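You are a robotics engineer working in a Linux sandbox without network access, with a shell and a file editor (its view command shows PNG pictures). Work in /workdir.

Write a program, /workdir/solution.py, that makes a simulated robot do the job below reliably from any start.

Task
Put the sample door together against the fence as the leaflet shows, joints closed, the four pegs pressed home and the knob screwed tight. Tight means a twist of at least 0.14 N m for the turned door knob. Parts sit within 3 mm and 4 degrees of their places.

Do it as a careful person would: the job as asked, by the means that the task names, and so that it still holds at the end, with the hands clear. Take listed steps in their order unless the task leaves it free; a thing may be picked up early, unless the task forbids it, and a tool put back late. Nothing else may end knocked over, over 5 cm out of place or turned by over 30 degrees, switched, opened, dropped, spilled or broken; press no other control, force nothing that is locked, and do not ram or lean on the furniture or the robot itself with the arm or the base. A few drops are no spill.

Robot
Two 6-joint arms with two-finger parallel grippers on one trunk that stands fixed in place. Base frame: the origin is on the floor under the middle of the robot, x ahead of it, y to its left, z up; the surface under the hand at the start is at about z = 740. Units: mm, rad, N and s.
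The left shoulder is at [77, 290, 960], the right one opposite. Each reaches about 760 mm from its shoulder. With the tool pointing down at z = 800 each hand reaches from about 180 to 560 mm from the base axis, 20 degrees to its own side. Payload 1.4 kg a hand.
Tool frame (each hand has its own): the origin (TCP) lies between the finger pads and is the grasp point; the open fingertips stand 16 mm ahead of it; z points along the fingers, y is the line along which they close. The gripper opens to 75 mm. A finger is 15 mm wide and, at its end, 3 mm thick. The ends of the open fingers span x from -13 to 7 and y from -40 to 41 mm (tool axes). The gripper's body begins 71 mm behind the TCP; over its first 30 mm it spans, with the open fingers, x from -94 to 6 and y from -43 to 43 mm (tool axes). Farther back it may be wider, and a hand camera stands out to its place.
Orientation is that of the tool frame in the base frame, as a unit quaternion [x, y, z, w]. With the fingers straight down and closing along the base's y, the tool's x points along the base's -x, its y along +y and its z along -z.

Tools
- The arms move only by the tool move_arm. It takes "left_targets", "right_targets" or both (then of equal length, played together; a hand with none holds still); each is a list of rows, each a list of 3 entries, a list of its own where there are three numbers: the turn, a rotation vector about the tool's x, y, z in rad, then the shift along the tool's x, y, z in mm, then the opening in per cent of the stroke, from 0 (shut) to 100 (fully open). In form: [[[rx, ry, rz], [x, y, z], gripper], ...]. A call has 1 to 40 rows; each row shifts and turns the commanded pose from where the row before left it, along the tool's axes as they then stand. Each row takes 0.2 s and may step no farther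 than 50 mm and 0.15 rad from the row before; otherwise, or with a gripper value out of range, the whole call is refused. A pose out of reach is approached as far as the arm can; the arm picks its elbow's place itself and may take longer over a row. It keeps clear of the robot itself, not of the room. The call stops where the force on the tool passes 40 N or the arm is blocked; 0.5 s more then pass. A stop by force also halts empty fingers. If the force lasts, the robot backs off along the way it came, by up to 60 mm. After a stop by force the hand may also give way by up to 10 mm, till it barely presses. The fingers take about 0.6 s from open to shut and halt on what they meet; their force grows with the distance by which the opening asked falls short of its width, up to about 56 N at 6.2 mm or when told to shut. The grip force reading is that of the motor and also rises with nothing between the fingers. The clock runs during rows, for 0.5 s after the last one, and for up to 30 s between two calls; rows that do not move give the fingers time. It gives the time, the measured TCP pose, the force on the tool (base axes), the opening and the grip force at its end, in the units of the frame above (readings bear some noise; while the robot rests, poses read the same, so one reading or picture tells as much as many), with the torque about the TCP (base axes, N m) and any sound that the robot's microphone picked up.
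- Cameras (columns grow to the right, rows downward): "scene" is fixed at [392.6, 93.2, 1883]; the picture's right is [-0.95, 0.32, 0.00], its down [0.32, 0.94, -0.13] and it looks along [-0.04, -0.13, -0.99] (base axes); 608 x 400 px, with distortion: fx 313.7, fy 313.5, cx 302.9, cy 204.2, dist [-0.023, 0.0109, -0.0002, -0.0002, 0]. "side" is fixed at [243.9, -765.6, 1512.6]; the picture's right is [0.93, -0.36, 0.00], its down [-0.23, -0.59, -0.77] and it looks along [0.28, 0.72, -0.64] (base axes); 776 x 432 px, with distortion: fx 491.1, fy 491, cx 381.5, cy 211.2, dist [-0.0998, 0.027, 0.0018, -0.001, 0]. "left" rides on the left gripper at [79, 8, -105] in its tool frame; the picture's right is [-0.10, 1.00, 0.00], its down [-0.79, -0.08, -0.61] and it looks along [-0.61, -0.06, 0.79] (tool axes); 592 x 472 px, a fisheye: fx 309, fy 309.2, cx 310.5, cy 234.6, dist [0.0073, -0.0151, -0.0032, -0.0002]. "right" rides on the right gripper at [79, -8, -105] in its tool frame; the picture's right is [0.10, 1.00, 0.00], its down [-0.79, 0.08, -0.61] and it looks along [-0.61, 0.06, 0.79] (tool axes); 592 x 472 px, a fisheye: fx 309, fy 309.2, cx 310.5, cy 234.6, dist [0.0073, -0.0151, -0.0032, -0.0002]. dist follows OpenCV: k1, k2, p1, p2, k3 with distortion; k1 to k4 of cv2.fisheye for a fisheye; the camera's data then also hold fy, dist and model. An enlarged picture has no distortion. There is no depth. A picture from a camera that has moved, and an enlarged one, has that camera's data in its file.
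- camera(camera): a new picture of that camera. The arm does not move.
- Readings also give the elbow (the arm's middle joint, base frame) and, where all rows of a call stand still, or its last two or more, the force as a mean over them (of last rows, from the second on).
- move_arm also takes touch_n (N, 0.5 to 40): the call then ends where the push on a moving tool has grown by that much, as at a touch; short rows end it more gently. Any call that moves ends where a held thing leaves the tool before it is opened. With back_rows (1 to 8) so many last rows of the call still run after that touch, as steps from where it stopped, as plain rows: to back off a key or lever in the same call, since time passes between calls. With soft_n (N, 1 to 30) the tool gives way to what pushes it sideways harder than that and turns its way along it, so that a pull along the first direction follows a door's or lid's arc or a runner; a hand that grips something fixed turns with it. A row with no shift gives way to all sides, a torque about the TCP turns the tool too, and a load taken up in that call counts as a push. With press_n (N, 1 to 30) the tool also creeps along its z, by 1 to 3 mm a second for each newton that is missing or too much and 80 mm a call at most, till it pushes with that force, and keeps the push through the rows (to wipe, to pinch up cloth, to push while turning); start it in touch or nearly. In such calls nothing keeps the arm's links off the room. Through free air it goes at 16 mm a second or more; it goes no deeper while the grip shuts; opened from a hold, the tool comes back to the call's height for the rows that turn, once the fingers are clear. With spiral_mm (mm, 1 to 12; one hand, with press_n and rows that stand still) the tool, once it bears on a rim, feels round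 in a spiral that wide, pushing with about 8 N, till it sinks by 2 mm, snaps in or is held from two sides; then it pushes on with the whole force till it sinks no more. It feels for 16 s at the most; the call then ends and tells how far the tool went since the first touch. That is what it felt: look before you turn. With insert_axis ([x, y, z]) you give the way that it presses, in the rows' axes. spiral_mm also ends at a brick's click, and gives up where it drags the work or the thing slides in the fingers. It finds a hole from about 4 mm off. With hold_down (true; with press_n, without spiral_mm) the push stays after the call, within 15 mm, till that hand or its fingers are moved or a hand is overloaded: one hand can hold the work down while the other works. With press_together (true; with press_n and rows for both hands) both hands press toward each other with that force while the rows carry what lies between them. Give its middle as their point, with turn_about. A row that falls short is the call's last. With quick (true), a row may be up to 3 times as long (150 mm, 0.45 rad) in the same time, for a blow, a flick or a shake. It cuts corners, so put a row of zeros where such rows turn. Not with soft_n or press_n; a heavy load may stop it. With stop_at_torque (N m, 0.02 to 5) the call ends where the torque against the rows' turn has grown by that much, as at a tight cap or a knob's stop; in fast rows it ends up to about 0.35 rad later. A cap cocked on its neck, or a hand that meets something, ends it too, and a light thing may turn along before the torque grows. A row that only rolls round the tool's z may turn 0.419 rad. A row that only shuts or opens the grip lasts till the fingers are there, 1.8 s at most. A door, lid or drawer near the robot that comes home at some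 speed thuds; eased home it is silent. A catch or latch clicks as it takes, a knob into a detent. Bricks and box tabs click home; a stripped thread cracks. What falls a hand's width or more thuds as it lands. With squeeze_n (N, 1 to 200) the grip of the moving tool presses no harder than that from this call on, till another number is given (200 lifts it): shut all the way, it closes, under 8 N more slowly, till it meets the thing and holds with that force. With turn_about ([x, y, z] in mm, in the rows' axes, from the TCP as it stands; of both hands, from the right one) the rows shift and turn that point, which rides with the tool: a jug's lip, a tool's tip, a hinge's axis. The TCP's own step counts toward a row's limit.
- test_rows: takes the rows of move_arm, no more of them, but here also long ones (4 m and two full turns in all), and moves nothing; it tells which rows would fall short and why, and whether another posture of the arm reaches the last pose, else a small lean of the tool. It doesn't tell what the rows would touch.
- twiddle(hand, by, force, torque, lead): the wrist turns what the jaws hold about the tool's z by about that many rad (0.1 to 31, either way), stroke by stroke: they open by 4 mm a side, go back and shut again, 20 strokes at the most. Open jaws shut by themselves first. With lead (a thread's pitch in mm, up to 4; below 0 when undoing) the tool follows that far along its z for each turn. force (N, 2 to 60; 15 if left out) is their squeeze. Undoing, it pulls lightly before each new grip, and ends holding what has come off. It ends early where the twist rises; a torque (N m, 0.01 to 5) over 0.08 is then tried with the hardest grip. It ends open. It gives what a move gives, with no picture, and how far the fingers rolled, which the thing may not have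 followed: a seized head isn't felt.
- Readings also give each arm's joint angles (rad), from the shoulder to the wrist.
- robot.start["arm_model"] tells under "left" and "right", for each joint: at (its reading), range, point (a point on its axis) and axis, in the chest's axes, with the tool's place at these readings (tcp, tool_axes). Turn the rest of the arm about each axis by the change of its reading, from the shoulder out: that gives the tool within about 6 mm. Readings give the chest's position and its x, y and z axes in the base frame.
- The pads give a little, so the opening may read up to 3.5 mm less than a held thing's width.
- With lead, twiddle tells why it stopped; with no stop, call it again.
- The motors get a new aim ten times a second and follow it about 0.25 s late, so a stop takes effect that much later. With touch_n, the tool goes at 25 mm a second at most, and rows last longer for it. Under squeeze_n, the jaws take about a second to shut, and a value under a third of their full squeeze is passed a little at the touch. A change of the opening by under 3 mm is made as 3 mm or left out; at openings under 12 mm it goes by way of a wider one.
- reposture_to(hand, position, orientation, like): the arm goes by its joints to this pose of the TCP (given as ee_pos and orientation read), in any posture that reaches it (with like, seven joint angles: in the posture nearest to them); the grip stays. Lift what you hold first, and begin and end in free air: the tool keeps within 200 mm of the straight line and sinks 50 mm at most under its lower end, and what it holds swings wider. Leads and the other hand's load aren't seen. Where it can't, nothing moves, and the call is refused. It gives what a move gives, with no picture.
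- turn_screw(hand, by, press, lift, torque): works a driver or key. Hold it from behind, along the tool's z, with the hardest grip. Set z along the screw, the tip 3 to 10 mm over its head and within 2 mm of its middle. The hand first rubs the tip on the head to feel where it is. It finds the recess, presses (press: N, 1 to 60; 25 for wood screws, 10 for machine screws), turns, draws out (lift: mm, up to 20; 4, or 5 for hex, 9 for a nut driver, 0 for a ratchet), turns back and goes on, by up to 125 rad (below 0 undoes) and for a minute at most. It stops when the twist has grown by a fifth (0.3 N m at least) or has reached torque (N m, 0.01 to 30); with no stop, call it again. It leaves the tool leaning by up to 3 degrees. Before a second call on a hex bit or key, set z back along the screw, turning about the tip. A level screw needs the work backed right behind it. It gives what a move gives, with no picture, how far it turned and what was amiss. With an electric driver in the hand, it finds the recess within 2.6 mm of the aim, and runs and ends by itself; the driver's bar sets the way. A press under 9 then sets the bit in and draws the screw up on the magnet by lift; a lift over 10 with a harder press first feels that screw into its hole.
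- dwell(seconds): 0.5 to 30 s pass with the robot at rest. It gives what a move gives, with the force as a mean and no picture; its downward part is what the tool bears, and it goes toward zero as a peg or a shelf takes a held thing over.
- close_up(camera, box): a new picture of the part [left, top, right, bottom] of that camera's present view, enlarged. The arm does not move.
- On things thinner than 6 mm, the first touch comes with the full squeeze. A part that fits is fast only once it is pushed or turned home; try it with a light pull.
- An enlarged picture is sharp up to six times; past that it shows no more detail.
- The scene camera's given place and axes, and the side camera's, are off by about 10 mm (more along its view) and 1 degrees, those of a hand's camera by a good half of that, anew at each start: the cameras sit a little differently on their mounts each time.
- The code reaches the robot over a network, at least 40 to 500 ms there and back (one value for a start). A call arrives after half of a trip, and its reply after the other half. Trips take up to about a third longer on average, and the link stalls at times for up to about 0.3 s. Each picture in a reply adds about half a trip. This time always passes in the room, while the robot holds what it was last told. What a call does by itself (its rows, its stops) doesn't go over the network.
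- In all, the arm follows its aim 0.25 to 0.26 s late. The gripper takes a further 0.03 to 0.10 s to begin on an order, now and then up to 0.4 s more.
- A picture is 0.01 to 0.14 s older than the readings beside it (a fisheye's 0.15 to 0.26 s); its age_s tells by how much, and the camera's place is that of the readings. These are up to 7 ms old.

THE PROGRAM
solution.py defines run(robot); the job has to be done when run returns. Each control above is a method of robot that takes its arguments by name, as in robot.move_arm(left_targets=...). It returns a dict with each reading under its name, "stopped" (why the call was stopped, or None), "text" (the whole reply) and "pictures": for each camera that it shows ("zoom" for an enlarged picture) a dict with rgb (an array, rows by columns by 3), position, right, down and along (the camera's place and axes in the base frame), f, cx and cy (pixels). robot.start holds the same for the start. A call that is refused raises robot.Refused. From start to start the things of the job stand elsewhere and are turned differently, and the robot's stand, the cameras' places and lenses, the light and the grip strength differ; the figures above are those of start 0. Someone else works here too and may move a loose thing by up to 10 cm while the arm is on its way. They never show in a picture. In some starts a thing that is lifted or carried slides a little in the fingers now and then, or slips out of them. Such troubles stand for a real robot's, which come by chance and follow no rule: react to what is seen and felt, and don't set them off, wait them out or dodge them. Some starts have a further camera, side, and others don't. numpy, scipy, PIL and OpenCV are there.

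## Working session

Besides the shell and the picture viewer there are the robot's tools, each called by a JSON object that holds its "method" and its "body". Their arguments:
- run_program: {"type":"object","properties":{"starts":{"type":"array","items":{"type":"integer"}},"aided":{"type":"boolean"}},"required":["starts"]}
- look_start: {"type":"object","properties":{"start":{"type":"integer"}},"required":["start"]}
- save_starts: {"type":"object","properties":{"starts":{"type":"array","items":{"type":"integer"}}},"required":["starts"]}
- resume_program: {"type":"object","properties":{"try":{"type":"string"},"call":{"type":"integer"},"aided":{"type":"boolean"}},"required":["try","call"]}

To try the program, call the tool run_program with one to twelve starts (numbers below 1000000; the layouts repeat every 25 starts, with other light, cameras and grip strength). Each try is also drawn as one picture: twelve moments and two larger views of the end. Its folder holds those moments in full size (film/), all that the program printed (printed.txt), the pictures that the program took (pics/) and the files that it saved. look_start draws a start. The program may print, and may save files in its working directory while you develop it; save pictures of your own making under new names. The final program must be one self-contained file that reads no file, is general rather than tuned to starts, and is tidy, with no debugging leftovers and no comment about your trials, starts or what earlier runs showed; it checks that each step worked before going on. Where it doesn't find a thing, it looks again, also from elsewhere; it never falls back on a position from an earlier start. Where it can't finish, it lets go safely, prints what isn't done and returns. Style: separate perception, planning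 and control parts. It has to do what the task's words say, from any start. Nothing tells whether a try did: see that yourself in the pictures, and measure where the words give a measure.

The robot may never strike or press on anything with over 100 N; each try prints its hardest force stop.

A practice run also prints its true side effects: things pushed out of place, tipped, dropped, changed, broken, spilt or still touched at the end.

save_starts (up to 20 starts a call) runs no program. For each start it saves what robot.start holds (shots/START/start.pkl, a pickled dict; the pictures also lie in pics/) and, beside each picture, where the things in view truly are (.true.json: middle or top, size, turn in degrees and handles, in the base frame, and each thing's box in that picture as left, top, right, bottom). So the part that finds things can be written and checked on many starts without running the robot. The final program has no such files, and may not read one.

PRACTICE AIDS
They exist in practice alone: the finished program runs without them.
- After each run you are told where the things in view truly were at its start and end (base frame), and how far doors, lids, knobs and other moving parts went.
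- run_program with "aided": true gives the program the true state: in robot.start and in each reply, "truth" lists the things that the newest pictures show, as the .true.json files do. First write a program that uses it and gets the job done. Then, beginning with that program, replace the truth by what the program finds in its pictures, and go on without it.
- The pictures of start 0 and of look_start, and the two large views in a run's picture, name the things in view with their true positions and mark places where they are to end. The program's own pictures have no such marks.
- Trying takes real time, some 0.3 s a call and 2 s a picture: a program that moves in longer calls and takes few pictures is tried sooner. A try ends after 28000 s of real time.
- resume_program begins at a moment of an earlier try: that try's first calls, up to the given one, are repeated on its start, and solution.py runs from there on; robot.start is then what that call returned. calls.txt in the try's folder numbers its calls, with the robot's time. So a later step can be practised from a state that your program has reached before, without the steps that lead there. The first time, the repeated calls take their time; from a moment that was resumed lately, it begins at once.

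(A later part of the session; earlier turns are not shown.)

```bash
cd /workdir; ls; ls dev src; wc -l src/*
```

```text
build.py
dev
pics
runs
shots
showtruth.py
showtruth2.py
solution.py
src
start0
truth.txt
dev:
__pycache__
bundle.py
cases.py
core0.py
crop.py
devlog.py
ed.py
explib.py
finger.py
finger2.py
harness.py
kin.py
lagdata.py
lagfit.py
lib.py
mont.py
ortho.py
plan_test.py
plot.py
show.sh
sol_full.py
t1.py
t2.py
t3.py
t4.py
t5.py
t6.py
t7.py
t_hand.py
t_peg.py
t_rev.py
t_search.py

src:
00_head.py
10_geometry.py
20_models.py
30_vision.py
35_search.py
38_bench.py
40_planning.py
50_arm.py
60_skills.py
70_job.py
    14 src/00_head.py
    84 src/10_geometry.py
   217 src/20_models.py
   435 src/30_vision.py
   193 src/35_search.py
   207 src/38_bench.py
   444 src/40_planning.py
   462 src/50_arm.py
   450 src/60_skills.py
   208 src/70_job.py
  2714 total
```

```bash
cd /workdir; cat src/00_head.py src/10_geometry.py src/20_models.py; cat dev/sol_full.py dev/harness.py build.py
```

```text
"""Puts the sample door together against the fence of its kit board."""
import collections
import contextlib
import functools
import itertools
import math

import cv2
import numpy as np
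from scipy.linalg import block_diag
from scipy.spatial import ConvexHull, cKDTree
from scipy.spatial.transform import Rotation
from scipy.special import ndtr

# ----------------------------------------------------------------------------
# Geometry (mm, rad; a pose is a 4 x 4 matrix)
# ----------------------------------------------------------------------------

def rotation(vector):
    return Rotation.from_rotvec(np.array(vector, float)).as_matrix()


def rotation_vector(matrix):
    return Rotation.from_matrix(matrix).as_rotvec()


def pose(place=(0, 0, 0), turn=None):
    out = np.eye(4)
    out[:3, 3] = place
    if turn is not None:
        out[:3, :3] = turn
    return out


def flat(x, y, yaw=0.0, z=0.0):
    """A level pose."""
    return pose((x, y, z), rotation((0, 0, yaw)))


def inverse(p):
    return pose(-p[:3, :3].T @ p[:3, 3], p[:3, :3].T)


def carry(p, points):
    return np.asarray(points, float) @ p[:3, :3].T + p[:3, 3]


def nudge(p, step):
    """Shift a pose and turn it about its own origin, both along the outer axes."""
    return pose(p[:3, 3] + step[:3], rotation(step[3:]) @ p[:3, :3])


def shifted(p, x=0.0, y=0.0, z=0.0):
    return pose(p[:3, 3] + (x, y, z), p[:3, :3])


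def gap(a, b):
    """The step that nudges pose a to pose b."""
    return np.r_[b[:3, 3] - a[:3, 3], rotation_vector(b[:3, :3] @ a[:3, :3].T)]


def blend(a, b, share):
    return nudge(a, share * gap(a, b))


def twice(turn):
    """Applies a turn to both halves of a step."""
    return np.kron(np.eye(2), turn)


def yaw_of(p):
    return math.atan2(p[1, 0] - p[0, 1], p[0, 0] + p[1, 1])


def heading(tool):
    """The yaw of a hand that points about down: 0 with the fingers closing along y."""
    return math.atan2(-tool[0, 1], tool[1, 1])


def lean_of(p):
    return math.acos(np.clip(p[2, 2], -1, 1))


def wrap(angle):
    return (angle + math.pi) % (2 * math.pi) - math.pi


def unit(v):
    v = np.asarray(v, float)
    return v / np.maximum(np.linalg.norm(v, axis=-1, keepdims=True), 1e-12)


def spread(shift, turn_deg, lift=None, lean_deg=None):
    """Standard deviations of a pose: sideways, upward, leaning and about the vertical."""
    lift = shift if lift is None else lift
    lean = math.radians(turn_deg if lean_deg is None else lean_deg)
    return np.array([shift, shift, lift, lean, lean, math.radians(turn_deg)])


# ----------------------------------------------------------------------------
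# Perception: what the things look like
#
# Places are given in the kit's frame: the origin lies in the middle of the kit
# board's top, x points at the fence, y to the left and z up.
# ----------------------------------------------------------------------------

PINE, CEDAR, WALNUT, FELT, BLACK, STEEL, UNKNOWN, TABLE, DESK_MAT = range(9)

KIT_HALF = np.array([147.5, 430.0])
KIT_HEIGHT = 17.0
TABLE_HEIGHT = 740.0
FENCE_X = 131.0
HOLDER_Y = -375.0
HOLDER_XS = (5.0, 43.0, 81.0, 119.0)
THICKNESS = 18.0
HOLE_INSET = 6.0
HOLE_Y = 110.0
PEG_LENGTH = 35.0
PEG_FOOT = 2.0
STUD_TOP = 29.0
KNOB_HEIGHT = 28.0
KNOB_HEAD = 20.5
FLAT_PARTS = ("grooved stile", "tongued stile", "rail", "board")
ROUND_PARTS = ("peg", "knob")


class Solid:
    """A convex piece of one material."""

    def __init__(self, corners, material):
        self.corners = np.array(corners, float)
        self.material = material
        hull = ConvexHull(self.corners)
        _, first, face = np.unique(hull.equations.round(4) + 0.0, axis=0,
                                   return_index=True, return_inverse=True)
        face = face.ravel()
        self.planes = hull.equations[first]
        self.edges = sorted({tuple(sorted(set(hull.simplices[a]) & set(hull.simplices[b])))
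                             for a, neighbours in enumerate(hull.neighbors)
                             for b in neighbours if face[a] != face[b]})


class Shape:
    """Convex pieces and round marks (x, y, z, radius), with points along all their edges."""

    def __init__(self, solids, marks=(), step=2.5):
        self.solids = solids
        points, tangents = [], []
        for solid in solids:
            for a, b in solid.edges:
                run = solid.corners[b] - solid.corners[a]
                length = np.linalg.norm(run)
                count = max(1, int(length / step)) if length > 1 else 0
                points += [solid.corners[a] + run * (k + 0.5) / count for k in range(count)]
                tangents += [run / length] * count
        plain = len(points)
        for x, y, z, radius in marks:
            for angle in np.arange(12) * math.pi / 6:
                points.append((x + radius * math.cos(angle), y + radius * math.sin(angle), z))
                tangents.append((-math.sin(angle), math.cos(angle), 0))
        self.points = np.array(points)
        self.tangents = np.array(tangents)
        self.marked = np.arange(len(points)) >= plain
        self.corners = np.vstack([solid.corners for solid in solids])
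        self.low = self.corners.min(axis=0)
        self.high = self.corners.max(axis=0)
        self.middle = (self.low + self.high) / 2


def box(xs, ys, zs):
    return list(itertools.product(xs, ys, zs))


def both(value):
    return (-value, value)


def mirrored(corners, x=1, y=1):
    return np.array(corners, float) * (x, y, 1)


def turned(profile, sides=20):
    """Corners of a round piece, from its (radius, height) profile."""
    angles = np.arange(sides) * 2 * math.pi / sides
    grow = 2 / (1 + math.cos(math.pi / sides))
    return [(grow * r * math.cos(a), grow * r * math.sin(a), z) for r, z in profile for a in angles]


def kit_shape():
    x, y = KIT_HALF
    solids = [Solid(box(both(x), both(y), (-16, -0.05)), PINE),
              Solid(box(both(x - 0.4), both(y - 0.4), (-1, 0)), FELT),
              Solid(box((FENCE_X, 145), both(146), (0, 14)), PINE),
              Solid(box((-10, 134), (HOLDER_Y - 15, HOLDER_Y + 15), (0, 14)), PINE)]
    solids += [Solid(box((102, FENCE_X), (131 * side, 146 * side), (0, 14)), PINE) for side in both(1)]
    screws = [(a, b * side, 14, 3) for side in both(1) for a, b in ((138.5, 90), (108, 138.5), (126, 138.5))]
    return Shape(solids, screws, step=4)


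def stile_shape(tongued):
    """Long along y. The mortises open toward +x in the tongued stile, toward -x in the grooved one."""
    slot = (5.4, 12.6)
    pieces = [box(both(19), both(130), (0, slot[0])), box(both(19), both(130), (slot[1], THICKNESS)),
              box(both(19), (122.4, 130), slot), box(both(19), (-130, -122.4), slot),
              box((-19, -9), both(122.4), slot), box((-9, 19 if tongued else 12), both(97.6), slot)]
    facing = 1 if tongued else -1
    solids = [Solid(mirrored(piece, x=facing), PINE) for piece in pieces]
    if tongued:
        solids.append(Solid(box((19, 22.5), both(91), (6, 12)) + box((24,), both(91), (7.5, 10.5)), PINE))
        solids.append(Solid(turned([(2, THICKNESS), (2, STUD_TOP - 0.6), (1.4, STUD_TOP)], 12), STEEL))
    return Shape(solids, [(facing * HOLE_INSET, y, THICKNESS, 4.25) for y in both(HOLE_Y)])


def rail_shape():
    """Long along x, with the groove toward +y."""
    tenon = box((72, 96), (-11, 13), (6, 12)) + box((99,), (-9, 11), (7.5, 10.5))
    pieces = [box(both(72), both(19), (0, 5.2)), box(both(72), both(19), (12.8, THICKNESS)),
              box(both(72), (-19, 13), (5.2, 12.8)), tenon, mirrored(tenon, x=-1)]
    return Shape([Solid(piece, PINE) for piece in pieces], [(x, 1, 12, 4.7) for x in both(85)])


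def board_shape():
    """Long along y, with the tongue toward +x."""
    def face(inner, shoulder, outer):
        return (box(both(18), both(90.5), (inner, shoulder)) + box(both(16.8), both(91.7), (inner, shoulder))
                + box(both(16.5), both(91.7), (outer,)))
    tongue = box((-12, 21.5), both(96.6), (6, 12)) + box((23,), both(95.1), (7.5, 10.5))
    return Shape([Solid(piece, CEDAR) for piece in (face(12.6, 16.5, THICKNESS), face(5.4, 1.5, 0), tongue)])


@functools.lru_cache(maxsize=None)
def finger_shape(opening):
    """Both fingers, in the tool's frame."""
    tip = box((-6.1, 6.5), (-0.6, 1.9), (16,))
    kink = box((-29.5, 7.1), (0.2, 6.3), (-11.4,))
    root = box((-67.5, 7.2), (3.2, 23), (-52,))
    return Shape([Solid(mirrored(np.add(piece, (0, opening / 2, 0)), y=side), BLACK)
                  for piece in (tip + kink, kink + root) for side in both(1)], step=1.5)


SHAPES = {
    "kit": kit_shape(),
    "grooved stile": stile_shape(False),
    "tongued stile": stile_shape(True),
    "rail": rail_shape(),
    "board": board_shape(),
    "peg": Shape([Solid(turned([(2.8, 0), (4, 4), (4, PEG_LENGTH)], 16), WALNUT)], step=1.2),
    "knob": Shape([Solid(turned([(11, 0), (11, 12.5)]), WALNUT),
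                   Solid(turned([(11, 12.5), (15.5, 16), (15.5, 25), (12, KNOB_HEIGHT)]), WALNUT)]),
    "palm": Shape([Solid(box((-110, 14), both(70), (-110, -54)), BLACK)], step=500),
}


class Body:
    """A shape at a pose, and how far that pose may be off."""

    def __init__(self, kind, place, doubt=None, shape=None):
        self.kind = kind
        self.shape = shape or SHAPES[kind]
        self.pose = place
        self.doubt = doubt

    @property
    def middle(self):
        return carry(self.pose, self.shape.middle)

    @property
    def bottom(self):
        return carry(self.pose, self.shape.corners)[:, 2].min()

    @property
    def axes(self):
        """The axes of the doubt: its own, but the kit's for a round part."""
        return twice(np.eye(3) if self.kind in ROUND_PARTS else self.pose[:3, :3])

    @property
    def covariance(self):
        return self.axes * self.doubt ** 2 @ self.axes.T

    @property
    def has_fallen(self):
        return self.kind in ROUND_PARTS and lean_of(self.pose) > 0.6


def cast(bodies, origin, directions):
    """What rays meet first: distance, index of the body, material and the surface's normal."""
    count = len(directions)
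    reach = np.full(count, 1e5)
    owner = np.full(count, -1)
    material = np.full(count, UNKNOWN)
    normal = np.tile((0.0, 0.0, 1.0), (count, 1))
    for index, body in enumerate(bodies):
        start = carry(inverse(body.pose), origin)
        local = directions @ body.pose[:3, :3]
        local[local == 0] = 1e-9
        low, high = (body.shape.low - start) / local, (body.shape.high - start) / local
        near = np.flatnonzero(np.minimum(low, high).max(axis=1) < np.maximum(low, high).min(axis=1))
        for solid in body.shape.solids if len(near) else ():
            slope = local[near] @ solid.planes[:, :3].T
            slope[slope == 0] = 1e-9
            distance = -(solid.planes[:, :3] @ start + solid.planes[:, 3]) / slope
            entries = np.where(slope < 0, distance, -np.inf)
            entry = entries.max(axis=1)
            hit = (entry > 0) & (entry < np.where(slope > 0, distance, np.inf).min(axis=1)) & (entry < reach[near])
            rays = near[hit]
            reach[rays], owner[rays], material[rays] = entry[hit], index, solid.material
            normal[rays] = solid.planes[entries[hit].argmax(axis=1), :3] @ body.pose[:3, :3].T
    return reach, owner, material, normal


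def depth_in(body, points):
    """How deep points lie in a body; below 0, at least how far outside."""
    local = carry(inverse(body.pose), points)
    return np.max([-(local @ solid.planes[:, :3].T + solid.planes[:, 3]).max(axis=-1)
                   for solid in body.shape.solids], axis=0)
import sys; sys.path.insert(0,'/workdir/dev')
from harness import *
def run(robot): guarded(lambda r: Job(r).run(), robot)
"""dev: logging hooks. use: from harness import *; hook(robot)"""
import sys; sys.path.insert(0,'/workdir/dev')
import lib
from lib import *
import traceback,os
class G: n=0; K=None; truth=[]; f=None; robot=None; calls=0; t=0; pics=True; stop=None
def log(*a):
    if G.f is None: G.f=open('log.txt','w')
    print(f'[{G.calls}]',*a,file=G.f); G.f.flush()
def v(x,n=1): return '('+' '.join(f'{a:.{n}f}' for a in np.ravel(x))+')'
def ps(P): return v([*P[:3,3],np.degrees(yaw_of(P)),np.degrees(lean_of(P))])
def ts(T): return v([*T[:3,3],np.degrees(heading(T)),np.degrees(np.arccos(np.clip(-T[2,2],-1,1)))])
def es(e): return v(np.r_[e[:3],np.degrees(e[3:])])
class Logged:
    def __init__(s,r): s._r=r; s.start=r.start; s.Refused=r.Refused
    def __getattr__(s,name):
        f=getattr(s._r,name)
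        def call(**k):
            out=f(**k); G.calls+=1; G.t=out.get('t',G.t)
            if 'truth' in out and out.get('pictures'): G.truth=out['truth']
            opts={a:b for a,b in k.items() if 'targets' not in a}
            opts.pop('squeeze_n',0)
            if out.get('stopped') or (name not in('camera','close_up') and opts): log(name,opts,'STOP:',out.get('stopped'),[(a,b) for a,b in out.items() if not any(a.startswith(p) for p in('left_','right_','chest','text','truth','pictures','stopped','left joints','right joints'))])
            elif any('heard' in a or 'sound' in a or 'reach' in a for a in out): log(name,[(a,b) for a,b in out.items() if 'heard' in a or 'sound' in a or 'reach' in a])
            return out
        return call
def truth_of(part):
    if G.K is None: return ''
    c=[t for t in G.truth if KINDS.get(t['name'])==part.kind]
    if not c: return 'T?'
    t=min(c,key=lambda t:np.linalg.norm(carry(inverse(G.K),t['centre'])-part.middle))
    return 'T'+v([*(carry(inverse(G.K),t['centre'])-part.middle),wrap(np.radians(t['yaw']+(-90 if part.kind=='tongued stile' else 90)))*57.3,t['tilt']])
def trace(cls,name,show):
    f=getattr(cls,name)
    def g(self,*a,**k):
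        n=G.calls
        try: r=f(self,*a,**k)
        except Trouble as e: log(name,'TROUBLE',e); raise
        s=show(self,r,G.calls-n,*a,**k)
        if s is not None: log(name,s)
        return r
    setattr(cls,name,g)
def show_look(b,r,n,arm,*unsure):
    view,fit=r; G.n+=1
    if G.pics: cv2.imwrite(f'v{G.n:03d}.jpg',draw(view,b.bodies+view.riders,1.5),[1,80])
    d=gap(arm.calibration.camera,view.pose); tool=view.pose@inverse(arm.mount); d=gap(arm.calibration.camera@inverse(arm.mount),tool)
    s=f'#{G.n} {arm.side[0]} {ts(tool)} sh {fit.share:.2f}/{fit.count} d{es(d)} n{n}'
    for p in list(unsure)+([arm.held] if arm.held else []): s+=f' | {p.kind[:7]} {ps(p.pose)} {fit.shares.get(p,-1):.2f}/{fit.counts.get(p,0)} {truth_of(p)}'
    low=[f'{p.kind[:5]}{v(p.pose[:2,3],0)}{fit.shares[p]:.2f}/{fit.counts[p]}' for p in b.parts if fit.counts.get(p,0)>100 and fit.shares[p]<.4]
    return s+(' LOW '+' '.join(low) if low else '')
RAW=[]
def door(w): log('DOOR',' '.join(f'{p.kind[:5]}{ps(p.pose)}{truth_of(p)}' for p in w.bench.parts if abs(p.pose[1,3])<140))
def hook(robot):
    if 'truth' in robot.start:
        k=[t for t in robot.start['truth'] if 'kit' in t['name']]
        if k: G.K=flat(*k[0]['centre'][:2],0,757)
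    trace(Bench,'look',show_look)
    trace(Bench,'survey',lambda b,r,n:' '.join(f'{p.kind[:7]}{ps(p.pose)}' for p in b.parts))
    trace(Bench,'inspect',lambda b,r,n,arm,p:f'{p.kind} {ps(p.pose)}')
    trace(Arm,'settle',lambda a,r,n,T,tol,point=(0,0,0),**k:f'{n}x left {es(a.error(T,point))}' if n else None)
    trace(Arm,'line',lambda a,r,n,T,*x,**k:f'{ts(T)} err {es(a.error(T))} F{v(a.reply[a.side+"_wrist_force"])}'+(f' load {ps(a.load)}' if a.held else '')+(f' f{v(x[1],0)}' if len(x)>1 and np.any(x[1]) else ''))
    trace(Arm,'push',lambda a,r,n,q,f,p:f'f{v(f,0)} F{v(a.reply[a.side+"_wrist_force"])} load {ps(a.load)}')
    trace(Arm,'dip',lambda a,r,n,d,p:f'{d:.1f} -> {ps(a.load) if a.held else ts(a.tool)}')
    trace(Arm,'orbit',lambda a,r,n,s0,c,ang,*x,**k:f'{np.degrees(ang):.0f} -> {ts(a.tool)} lag{v(np.degrees(a.command-a.joints-a.lag.lead(a.joints,0)))} tw {a.twist:.2f} M{v(a.reply[a.side+"_torque"],2)} F{v(a.reply[a.side+"_wrist_force"])} w{a.opening} g{a.reply[a.side+"_gripper_force"]}'+(f' load {ps(a.load)}' if a.held else ''))
    trace(Arm,'swing',lambda a,r,n,T,*x,**k:f'{a.side[0]} {ts(T)} err {es(a.error(T))}')
    trace(Worker,'pick',lambda w,r,n,arm,p,g:f'{p.kind} opening {arm.opening} force {arm.reply[arm.side+"_gripper_force"]}')
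    trace(Planner,'fetch',lambda w,r,n,p,*a:f'{p.kind} '+(f'{r[0].side} grip {ts(r[1].tool)} open {r[1].opening:.0f} final {r[2]}' if r else 'None'))
    trace(Seeker,'missed',lambda s,r,n,o:f'{v(o,2)} next {v(s.best(),2)}')
    adv=Job.advance
    def advance(j):
        if not j.bench.stale:
            G.step=getattr(G,'step',0)+1; st=j.next_step(); checkpoint(j,f'{G.calls}'); log('=====',st and st[0],f't={G.t:.0f} real={time.time()-G.t0:.0f}')
            if G.stop and G.stop(j,st): raise KeyError('stop')
        return adv(j)
    Job.advance=advance; G.t0=time.time()
    G.robot=Logged(robot); return G.robot
def guarded(f,robot):
    t=time.time()
    try: f(hook(robot))
    except Exception: log(traceback.format_exc()); print(traceback.format_exc()[-900:])
    print('real %.0f s, cpu %.0f s, looks %d'%(time.time()-t,time.process_time(),G.n))

class _P(pickle.Pickler):
    def persistent_id(s,o): return 'robot' if isinstance(o,Logged) else None
class _U(pickle.Unpickler):
    def persistent_load(s,i): return G.robot
def checkpoint(w,name):
    with open(f'cp_{name}.pkl','wb') as f: _P(f).dump((w,G.calls,G.K,G.n))
    door(w)
def restore(path):
    w,G.calls,G.K,G.n=_U(open('/workdir/runs/'+path,'rb')).load()
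    b=w.bench
    if not hasattr(w,'silent'): w.silent=collections.Counter()
    for a in w.worker.arms: a.snaps=getattr(a,'snaps',0)
    for p in w.bench.parts+[a.held for a in w.worker.arms if a.held]: p.shape=SHAPES[p.kind]
    if not hasattr(w,'begun'): w.begun=set()
    if not hasattr(b,'ties'):
        b.ties={}; b.built_in=set(); w.door.pegged=None; w.tight=False; f=w.door.filled()
        for sl in BOARDS:
            if sl in f and sl.lacking(f[sl])<3: b.tie(f[sl],f[GROOVED],f[GROOVED].pose@inverse(GROOVED.place)@sl.place)
        for sl,sd in HOLES if b.fastened else ():
            h=w.door.hole(sl,sd,f[sl]); p=w.door.standing_at('peg',h)
            if p in b.fastened: b.tie(p,f[sl],raised(h,-15)); w.door.pegged=f; b.built_in.update(f.values())
    return w
import glob,sys
out=''.join(open(f).read() for f in sorted(glob.glob('/workdir/src/*.py')))
open(sys.argv[1] if len(sys.argv)>1 else '/workdir/solution.py','w').write(out)
```

```bash
cd /workdir; cat src/40_planning.py
```

```text
# ----------------------------------------------------------------------------
# Planning: grips
# ----------------------------------------------------------------------------

DOWN = np.diag([-1.0, 1.0, -1.0])
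FINGERTIP = 16.0
STROKE = 75.0
TRAVEL_HEIGHT = 50.0
FINGER_ROOM = 8.0
JOINT_ROOM = 0.06
TURNING_TILT = 11
HAND = Shape([Solid(box((-94, 6), both(43), (-71, -101)), BLACK), Solid(box((60, 100), both(30), (-90, -125)), BLACK)],
             step=8)
SPINS = [flat(0, 0, angle) for angle in np.radians(np.arange(0, 360, 15))]


def pointing(x, y, z, yaw, tilt):
    """A tool pose with the fingertips over (x, y) and z above the ground, swung forward by tilt."""
    turn = rotation((0, 0, yaw)) @ rotation((0, -tilt, 0)) @ DOWN
    return pose((x, y, z + 6.5 * abs(math.sin(tilt))), turn) @ pose((0, 0, -FINGERTIP))


def raised(place, height):
    return shifted(place, z=height)


def facing(place, yaw):
    """A level pose at the same point."""
    return flat(*place[:2, 3], yaw, place[2, 3])


def levelled(place):
    """A flat part's pose, tipped level about its middle."""
    middle = carry(place, (0, 0, THICKNESS / 2))
    return flat(*middle[:2], yaw_of(place), middle[2] - THICKNESS / 2)


def clamped(kind, hold):
    """How a part lies in the hand once the pads have shut on it: square to them and midway between."""
    if kind in FLAT_PARTS or abs(hold[1, 2]) > 0.7:
        axis = hold[:3, np.abs(hold[1, :2]).argmax() if kind in FLAT_PARTS else 2]
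        turn = rotation(np.cross(axis * np.sign(axis[1]), (0, 1, 0)))
    else:
        turn = rotation(np.cross(hold[:3, 2], unit(hold[:3, 2] * (1, 0, 1))))
    middle = SHAPES[kind].middle
    return pose(carry(hold, middle) * (1, 0, 1), turn @ hold[:3, :3]) @ pose(-middle)


class Grip:
    """A way to hold or push a part: the tool's pose in the part's frame, the opening to come with and a cost."""

    def __init__(self, tool, width, cost, room=FINGER_ROOM):
        self.tool = tool
        self.width = width
        self.opening = width + 2 * room
        self.cost = cost


@functools.lru_cache(maxsize=None)
def flat_grips(kind, offsets=(0, -25, 25, -50, 50), tilts=(0, 10, 20, 30, 40), height=3, room=FINGER_ROOM):
    """Grips across a flat part, along its length and with the hand leaning along it."""
    shape = SHAPES[kind]
    size = shape.high - shape.low
    along = 0.0 if size[0] > size[1] else math.pi / 2
    return [Grip(flat(*shape.middle[:2], yaw) @ pointing(offset + 7 * math.tan(tilt), 0, height, 0, tilt),
                 size[:2].min(), (offset / 45) ** 2 + 2 * (tilt - 0.1) ** 2 + (height - 3 + FINGER_ROOM - room) / 3, room)
            for yaw, offset, tilt in itertools.product((along, along + math.pi), offsets, np.radians(tilts))]


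def awkward_grips(part):
    """Shallow and narrow grips for a flat part that is hemmed in, rolled with it if it leans."""
    tipped = inverse(levelled(part.pose)) @ part.pose
    grips = []
    for share in (0,) if is_level(part) else (0, 0.5, 1):
        for height, room in itertools.product((3, 6, 9), (8, 5, 3.5)):
            for grip in flat_grips(part.kind, (0, -35, 35, -65, 65), (0, 20, 35), height, room):
                tool = blend(pose((0, 0, 9)), tipped @ pose((0, 0, 9)), share) @ pose((0, 0, -9)) @ grip.tool
                section = carry(inverse(tool) @ tipped, part.shape.points)
                section = section[np.abs(section[:, 0]) < 12]
                across = section[section[:, 2] < FINGERTIP - 2, 1]
                if len(across) and np.ptp(across) > np.ptp(section[:, 1]) - 6:
                    centred = tool @ pose((0, (section[:, 1].max() + section[:, 1].min()) / 2, 0))
                    grips.append(Grip(centred, np.ptp(section[:, 1]), grip.cost + 2 * lean_of(tipped) * (1 - share), room))
    return grips


def pinching(x, z, tilt, floor=0.0):
    """A tool pose with the pads on a point in the plane y = 0, as far as the floor allows."""
    height = max(z - 8.5 * math.cos(tilt) - 6.5 * abs(math.sin(tilt)), floor + 1.6)
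    return pointing(x + 8.5 * math.sin(tilt), 0, height, 0, tilt)


@functools.lru_cache(maxsize=None)
def round_grips(kind, tilts):
    """Grips on the top of a peg, which leave its foot free to enter a hole, or round the head of the knob."""
    grips = []
    for yaw, tilt in itertools.product(np.radians((0, -30, 30, -60, 60, -90, 90)), np.radians(tilts)):
        tool = pointing(2.3 - 6.1 * math.cos(tilt), 0, 21, 0, tilt) if kind == "peg" else pinching(0, KNOB_HEAD, tilt)
        grips.append(Grip(flat(0, 0, yaw) @ tool, 8 if kind == "peg" else 31, yaw ** 2 + tilt ** 2))
    return grips


def fallen_grips(part, resting):
    """Grips on a round part that has fallen over, in which it can be put on the mat in a resting pose.

    They go across it, with the hand leaning along it, or on its ends; on the neck of a knob that is upside down.
    """
    axis, size = part.pose[:3, 2], part.shape.high - part.shape.low
    along = math.atan2(axis[1], axis[0])
    if axis[2] < -0.9:
        ways = [(1, 22, yaw) for yaw in np.radians(np.arange(0, 360, 30))]
    else:
        ways = [(size[2] - 7.5, size[0], along + turn) for turn in (0, math.pi)]
        ways += [(size[2] / 2, size[2], along + turn) for turn in both(math.pi / 2)]
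    tilts = np.radians((-43, -39, -35, -20, 0, 20, 35, 40, 42, 44, 47, 50))
    grips = []
    for (height, width, yaw), tilt, (shift, room) in itertools.product(ways, tilts, ((0, 8), (0, 4), (-4.5, 8), (4.5, 8))):
        x, y, z = carry(part.pose, (0, 0, height))
        tool = inverse(part.pose) @ flat(x, y, yaw) @ pinching(shift, z, tilt, part.bottom)
        if any(hand_fits(raised(resting, -KIT_HEIGHT) @ spin @ tool, width + 2 * room, []) for spin in SPINS):
            grips.append(Grip(tool, width, 3 * tilt ** 2 + abs(shift) / 4 + (FINGER_ROOM - room) / 4, room))
    return grips


def on_its_side(kind):
    """The pose in which a round part is laid down, with a little room under it for the fingertips."""
    return raised(leaning_over(kind, math.pi / 2), 2)


def usual_grips(kind):
    return flat_grips(kind) if kind in FLAT_PARTS else round_grips(kind, (0, TURNING_TILT, 20, 28, 35))


@functools.lru_cache(maxsize=None)
def pushers(kind, side, along=0):
    """Ways to set the fingers against a flat part's +x or -x side: nearly shut on a rail's tenon, else wide open."""
    part = Body(kind, np.eye(4))
    aside, opening, tilts = (1, 12.0, (28, 35, 42)) if kind == "rail" else (along, STROKE, (15, 20, 25, 32, 40))
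    grips = []
    for yaw, tilt in itertools.product((0, math.pi), np.radians(tilts)):
        tool = pointing(side * (part.shape.high[0] + 30), aside, 4.5, yaw, tilt)
        fingers = carry(tool, finger_shape(opening).points)
        fingers = fingers[fingers[:, 2] < THICKNESS]
        way = next(way for way in np.arange(0, 60, 0.25) if depth_in(part, fingers - (side * way, 0, 0)).max() > 0)
        grips.append(Grip(shifted(tool, x=-side * way), opening, 3 * (tilt - 0.55) ** 2, room=0))
    return grips


@functools.lru_cache(maxsize=None)
def tenon_grips(side):
    """Ways to take the tenon at a rail's +x or -x end between the fingertips."""
    return [Grip(pointing(side * 91, 1, 4, math.pi * (side > 0), tilt), 24, 3 * (tilt - 0.45) ** 2, room=13)
            for tilt in np.radians((20, 27, 35))]


# ----------------------------------------------------------------------------
# Planning: which hand, which grip and by way of where
# ----------------------------------------------------------------------------

LANE = Body("lane", np.eye(4), shape=Shape([Solid(box((-165, FENCE_X), both(142), (-20, 40)), UNKNOWN)], step=500))


def room(points, bodies):
    """At least how far points lie from all these bodies."""
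    centre = points.mean(axis=0)
    reach = np.linalg.norm(points - centre, axis=1).max() + 15
    near = [body for body in bodies
            if np.linalg.norm(body.middle - centre) < reach + np.linalg.norm(body.shape.high - body.shape.low) / 2]
    return min([15.0, points[:, 2].min() + KIT_HEIGHT] + [-depth_in(body, points).max() for body in near])


def outline_of(kind, place):
    """Points round a part, at a height where they meet the other things on the mat."""
    return carry(place, SHAPES[kind].points[::5] * (1, 1, 0) + (0, 0, 13.5))


def hand_fits(tool, opening, bodies):
    fingers = carry(tool, finger_shape(float(round(opening))).points[::3])
    return room(fingers, bodies) > 1.5 and room(carry(tool, HAND.points), bodies) > 10


def grip_frame(arm, kind, place):
    """The frame that a part's grips are given in: level for a flat part, facing the arm for a round one that stands."""
    if kind in FLAT_PARTS:
        return levelled(place)
    return facing(place, arm.calibration.bearing(place)) if lean_of(place) < 0.6 else place


def strain(arm, kind, grips, places):
    """For each grip and place, a cost that grows as the joints near their ends, there or above it."""
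    tools = np.array([grip_frame(arm, kind, place) for place in places]) @ np.array([grip.tool for grip in grips])[:, None]
    high = tools.copy()
    high[..., 2, 3] += TRAVEL_HEIGHT
    margins = arm.calibration.margins(np.array([tools, high]).reshape(-1, 4, 4)).reshape(2, *tools.shape[:2]).min(axis=0)
    costs = np.where(margins > JOINT_ROOM, 0.1 / np.maximum(margins, JOINT_ROOM) ** 1.3, np.inf)
    return costs + np.array([[grip.cost] for grip in grips]) + 0.4 * arm.parked


class Planner:
    """Chooses hands, grips and places for what the bench shows."""

    def __init__(self, arms, bench):
        self.arms = arms
        self.bench = bench

    def way(self, part, grips, places, arms=None):
        """The arm and grip that serve best at all these poses of a part, with room for the fingers; None if none does."""
        bodies = self.bench.others(part)
        rated = [(cost, arm, grip) for arm in (arms or self.arms) if grips
                 for cost, grip in zip(strain(arm, part.kind, grips, places).max(axis=1), grips) if cost < np.inf]
        for _, arm, grip in sorted(rated, key=lambda option: option[0]):
            if all(hand_fits(grip_frame(arm, part.kind, place) @ grip.tool, grip.opening, bodies) for place in places):
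                return arm, grip
        return None

    def sweep(self, arm, knob, tool):
        """The headings between which a hand can turn a knob: its left and right ends."""
        yaws = arm.calibration.bearing(knob) + np.radians(np.arange(-130, 131, 5))
        margins = arm.calibration.margins(np.array([facing(knob, yaw) @ tool for yaw in yaws]))
        runs = [list(run) for good, run in itertools.groupby(range(len(yaws)), lambda i: margins[i] > 0.12) if good]
        longest = max(runs, key=len, default=[0])
        return yaws[longest[-1]], yaws[longest[0]]

    def free_places(self, part, aside, lying):
        """Poses in which a part rests on the mat with room all round it; aside means out of the door's way."""
        bodies = self.bench.others(part) + [LANE] * aside
        yaws = np.radians((0, 90, 180, 270) if part.kind in FLAT_PARTS else (135, 180, 225) if lying else (0,))
        resting = on_its_side(part.kind) if lying else np.eye(4)
        places = []
        for x, y, yaw in itertools.product(range(-120, 101, 20), range(-390, 391, 30), yaws):
            points = outline_of(part.kind, flat(x, y, yaw))
            if np.all(np.abs(points[:, :2]) < KIT_HALF - 4 - 30 * lying) and room(points, bodies) > 13:
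                places.append(flat(x, y, yaw) @ resting)
        return places

    def leg(self, kind, arms, grips, ends, places):
        """For each place, the least cost of carrying a part between it and the ends in one grip."""
        costs = [np.full(len(places), np.inf)]
        for arm in arms:
            at_ends = strain(arm, kind, grips, ends).max(axis=1) if ends else np.array([grip.cost for grip in grips])
            best = [index for index in np.argsort(at_ends)[:12 if ends else 24] if at_ends[index] < np.inf]
            if best:
                costs += list(np.maximum(strain(arm, kind, [grips[index] for index in best], places), at_ends[best, None]))
        return np.min(costs, axis=0)

    def stopover(self, part, goal, aside, holder=None, lying=False):
        """Where to set a part down so that it can go on to its goal: the arm, the grip and the place; None if nowhere.

        A round part that is in the hand may be thought of as spun about its axis.
        """
        if holder:
            spins = SPINS if part.kind in ROUND_PARTS else SPINS[:1]
            arms, grips, starts = [holder], [Grip(spin @ inverse(holder.hold), holder.opening, 0) for spin in spins], []
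        else:
            arms, grips, starts = self.arms, usual_grips(part.kind), [part.pose]
        places = self.free_places(part, aside, lying)
        if not places:
            return None
        total = self.leg(part.kind, arms, grips, starts, places)
        total += np.minimum(self.leg(part.kind, self.arms, goal.grips, goal.places, places), 50)
        total += [sum(np.linalg.norm(gap(place, end)[:3]) for end in (part.pose, *goal.places[:1])) / 600 for place in places]
        for index in np.argsort(total)[:60 if holder else 15]:
            way = self.way(part, grips, [*starts, places[index]], arms) if total[index] < np.inf else None
            if way and (not lying or self.way(part, goal.grips, [places[index]])):
                return *way, places[index]
        return None

    def parking(self, arm, goal, aside):
        """Where to set down what a hand holds. A round part that it can't stand up is laid so that it can be next."""
        part = arm.held
        plan = self.stopover(part, goal, aside, arm) or (aside and self.stopover(part, goal, False, arm))
        if plan or part.kind in FLAT_PARTS:
            return plan
        righting = fallen_grips(Body(part.kind, leaning_over(part.kind, math.pi / 2)), np.eye(4))
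        return self.stopover(part, Goal([], righting), True, arm, lying=True)

    def fetch(self, part, goal, aside=False):
        """How to pick a part up: the arm, the grip and whether that grip serves at the goal; None if it can't be done."""
        if part.has_fallen:
            way = (self.way(part, fallen_grips(part, np.eye(4)), [part.pose])
                   or self.way(part, fallen_grips(part, on_its_side(part.kind)), [part.pose]))
            return way and (*way, False)
        if is_level(part):
            way = None if aside else self.way(part, goal.grips, [part.pose, *goal.places])
            if way:
                return *way, True
            way = self.stopover(part, goal, aside)
            if way:
                return *way[:2], False
        way = self.way(part, awkward_grips(part) if part.kind in FLAT_PARTS else usual_grips(part.kind), [part.pose])
        return way and (*way, False)

    def drag(self, part, goal):
        """Where to draw a board or stile that lies out of reach: its side to draw by and the place; None if nowhere."""
        side = 1 if part.pose[0, 0] > 0 else -1
        best = None
        for distance in range(20, 141, 20):
            place = part.pose @ flat(-side * distance, 0)
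            points = outline_of(part.kind, place)
            if room(points, self.bench.others(part)) < 6 or points[:, 0].min() < -KIT_HALF[0]:
                break
            if self.way(part, flat_grips(part.kind), [place]):
                best = side, place
                if self.way(part, flat_grips(part.kind, tilts=(0, 10, 20, 30)), [shifted(place, x=20), *goal.places]):
                    break
        return best


# ----------------------------------------------------------------------------
# Planning: the door
# ----------------------------------------------------------------------------

class Goal:
    """The poses in which a part has to be held, and the grips that will do for that."""

    def __init__(self, places, grips):
        self.places = places
        self.grips = grips


class Slot:
    """Where a flat part belongs. It is set down at the entry and pushed along x; at the mouth it meets the frame."""

    def __init__(self, name, kind, place, entry, mouth):
        self.name = name
        self.kind = kind
        self.place = place
        self.entry = shifted(place, x=entry - place[0, 3])
        self.mouth = mouth
        self.rear = -1 if place[0, 0] > 0 else 1
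        self.goal = Goal([self.entry], flat_grips(kind))

    def lacking(self, part):
        """How far a part is short of its place."""
        return self.place[0, 3] - part.pose[0, 3]

    def has_on_track(self, part):
        off = gap(self.place, part.pose)
        return (part.kind == self.kind and is_level(part) and np.all(np.abs(off[1:]) < spread(10, 8, 3)[1:])
                and self.entry[0, 3] - 15 < part.pose[0, 3] < self.place[0, 3] + 6)


SLOTS = [Slot("the grooved stile", "grooved stile", flat(112, 0), 76, 84),
         Slot("the right rail", "rail", flat(21, -111), -11, -3),
         Slot("the left rail", "rail", flat(21, 111, math.pi), -11, -3),
         *(Slot(f"board {number + 1}", "board", flat(75 - 36 * number, 0), -103, -62) for number in range(4)),
         Slot("the tongued stile", "tongued stile", flat(-70, 0), -112, -97)]
GROOVED, RAILS, BOARDS, TONGUED = SLOTS[0], SLOTS[1:3], SLOTS[3:7], SLOTS[7]
HOLES = [(slot, side) for slot in (GROOVED, TONGUED) for side in both(1)]


class Door:
    """Tells from the bench how far the door has got."""

    def __init__(self, bench):
        self.bench = bench
        self.pegged = None

    def filled(self):
        """The part in each slot, or on its way in, up to the first empty slot."""
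        if self.pegged:
            return self.pegged
        parts = {}
        for slot in SLOTS:
            found = [part for part in self.bench.parts if slot.has_on_track(part) and part not in parts.values()]
            if not found:
                break
            parts[slot] = min(found, key=slot.lacking)
        return parts

    def loose(self):
        filled = self.filled()
        placed = [*filled.values(), *self.bench.built_in]
        if TONGUED in filled:
            placed += [self.standing_at("peg", self.hole(slot, side, filled[slot])) for slot, side in HOLES]
            placed.append(self.standing_at("knob", self.stud(filled[TONGUED])))
        return [part for part in self.bench.parts if part not in placed]

    def strays(self):
        """Loose parts that are in the door's way, or that lean on another part. The highest come first."""
        def leaning(part):
            others = self.bench.others(part, self.bench.kit)
            return not is_level(part) and room(carry(part.pose, part.shape.points), others) < 2 < part.middle[2] - 9
        found = [part for part in self.loose() if leaning(part) or depth_in(LANE, carry(part.pose, part.shape.points)).max() > 0]
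        return sorted(found, key=lambda part: -part.middle[2])

    def tenon(self, slot, part, end):
        """The middle of the tip of a rail's front (1) or rear (-1) tenon."""
        return carry(part.pose, (-end * slot.rear * 99, 1, THICKNESS / 2))

    def middle_line(self, slot):
        """The y along which a slot's part has to come in."""
        parts = self.filled()
        if slot in RAILS and GROOVED in parts:
            return slot.place[1, 3] + parts[GROOVED].pose[1, 3]
        if slot is not GROOVED and all(rail in parts for rail in RAILS):
            return np.mean([self.tenon(rail, parts[rail], -1)[1] for rail in RAILS])
        return slot.place[1, 3]

    def entry(self, slot):
        return shifted(slot.entry, y=self.middle_line(slot) - slot.entry[1, 3])

    def home(self, slot, part):
        """Where to push a part: to its place, but along its own line as long as it is short of the mouth."""
        stile = self.filled().get(GROOVED)
        if slot is TONGUED:
            return shifted(slot.place, y=self.middle_line(slot) if part.pose[0, 3] < slot.mouth + 12 else part.pose[1, 3])
        return slot.place if slot is GROOVED or stile is None else shifted(slot.place, y=stile.pose[1, 3])

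    def hole(self, slot, side, stile=None):
        """The top of a peg's hole, in a stile that is in its place unless it is given."""
        inset = HOLE_INSET if slot is TONGUED else -HOLE_INSET
        return pose(carry(stile.pose if stile else slot.place, (inset, side * HOLE_Y, THICKNESS)))

    def stud(self, stile=None):
        return pose(carry(stile.pose if stile else TONGUED.place, (0, 0, STUD_TOP)))

    def standing_at(self, kind, place):
        """The peg that stands in a hole, or the knob on the stud; None if there is none."""
        for part in self.bench.of_kind(kind):
            off = part.pose[:3, 3] - place[:3, 3]
            if not part.has_fallen and np.linalg.norm(off[:2]) < 6 and off[2] < -2:
                return part
        return None


class Seeker:
    """Where a hole or the stud may truly lie, relative to where it is seen."""

    CAPTURE = 0.85

    def __init__(self):
        self.spots = np.array(list(itertools.product(np.arange(-3, 3.1, 0.25), repeat=2)))
        self.chances = np.exp(-0.5 * np.square(self.spots / 0.8).sum(axis=1))

    def caught(self, offsets, blur):
        return ndtr((self.CAPTURE - np.linalg.norm(self.spots - offsets[..., None, :], axis=-1)) / blur)

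    def best(self):
        return self.spots[np.argmax(self.caught(self.spots, 0.5) @ self.chances)]

    def missed(self, offset):
        self.chances *= 1 - 0.9 * self.caught(offset, 0.25)
```

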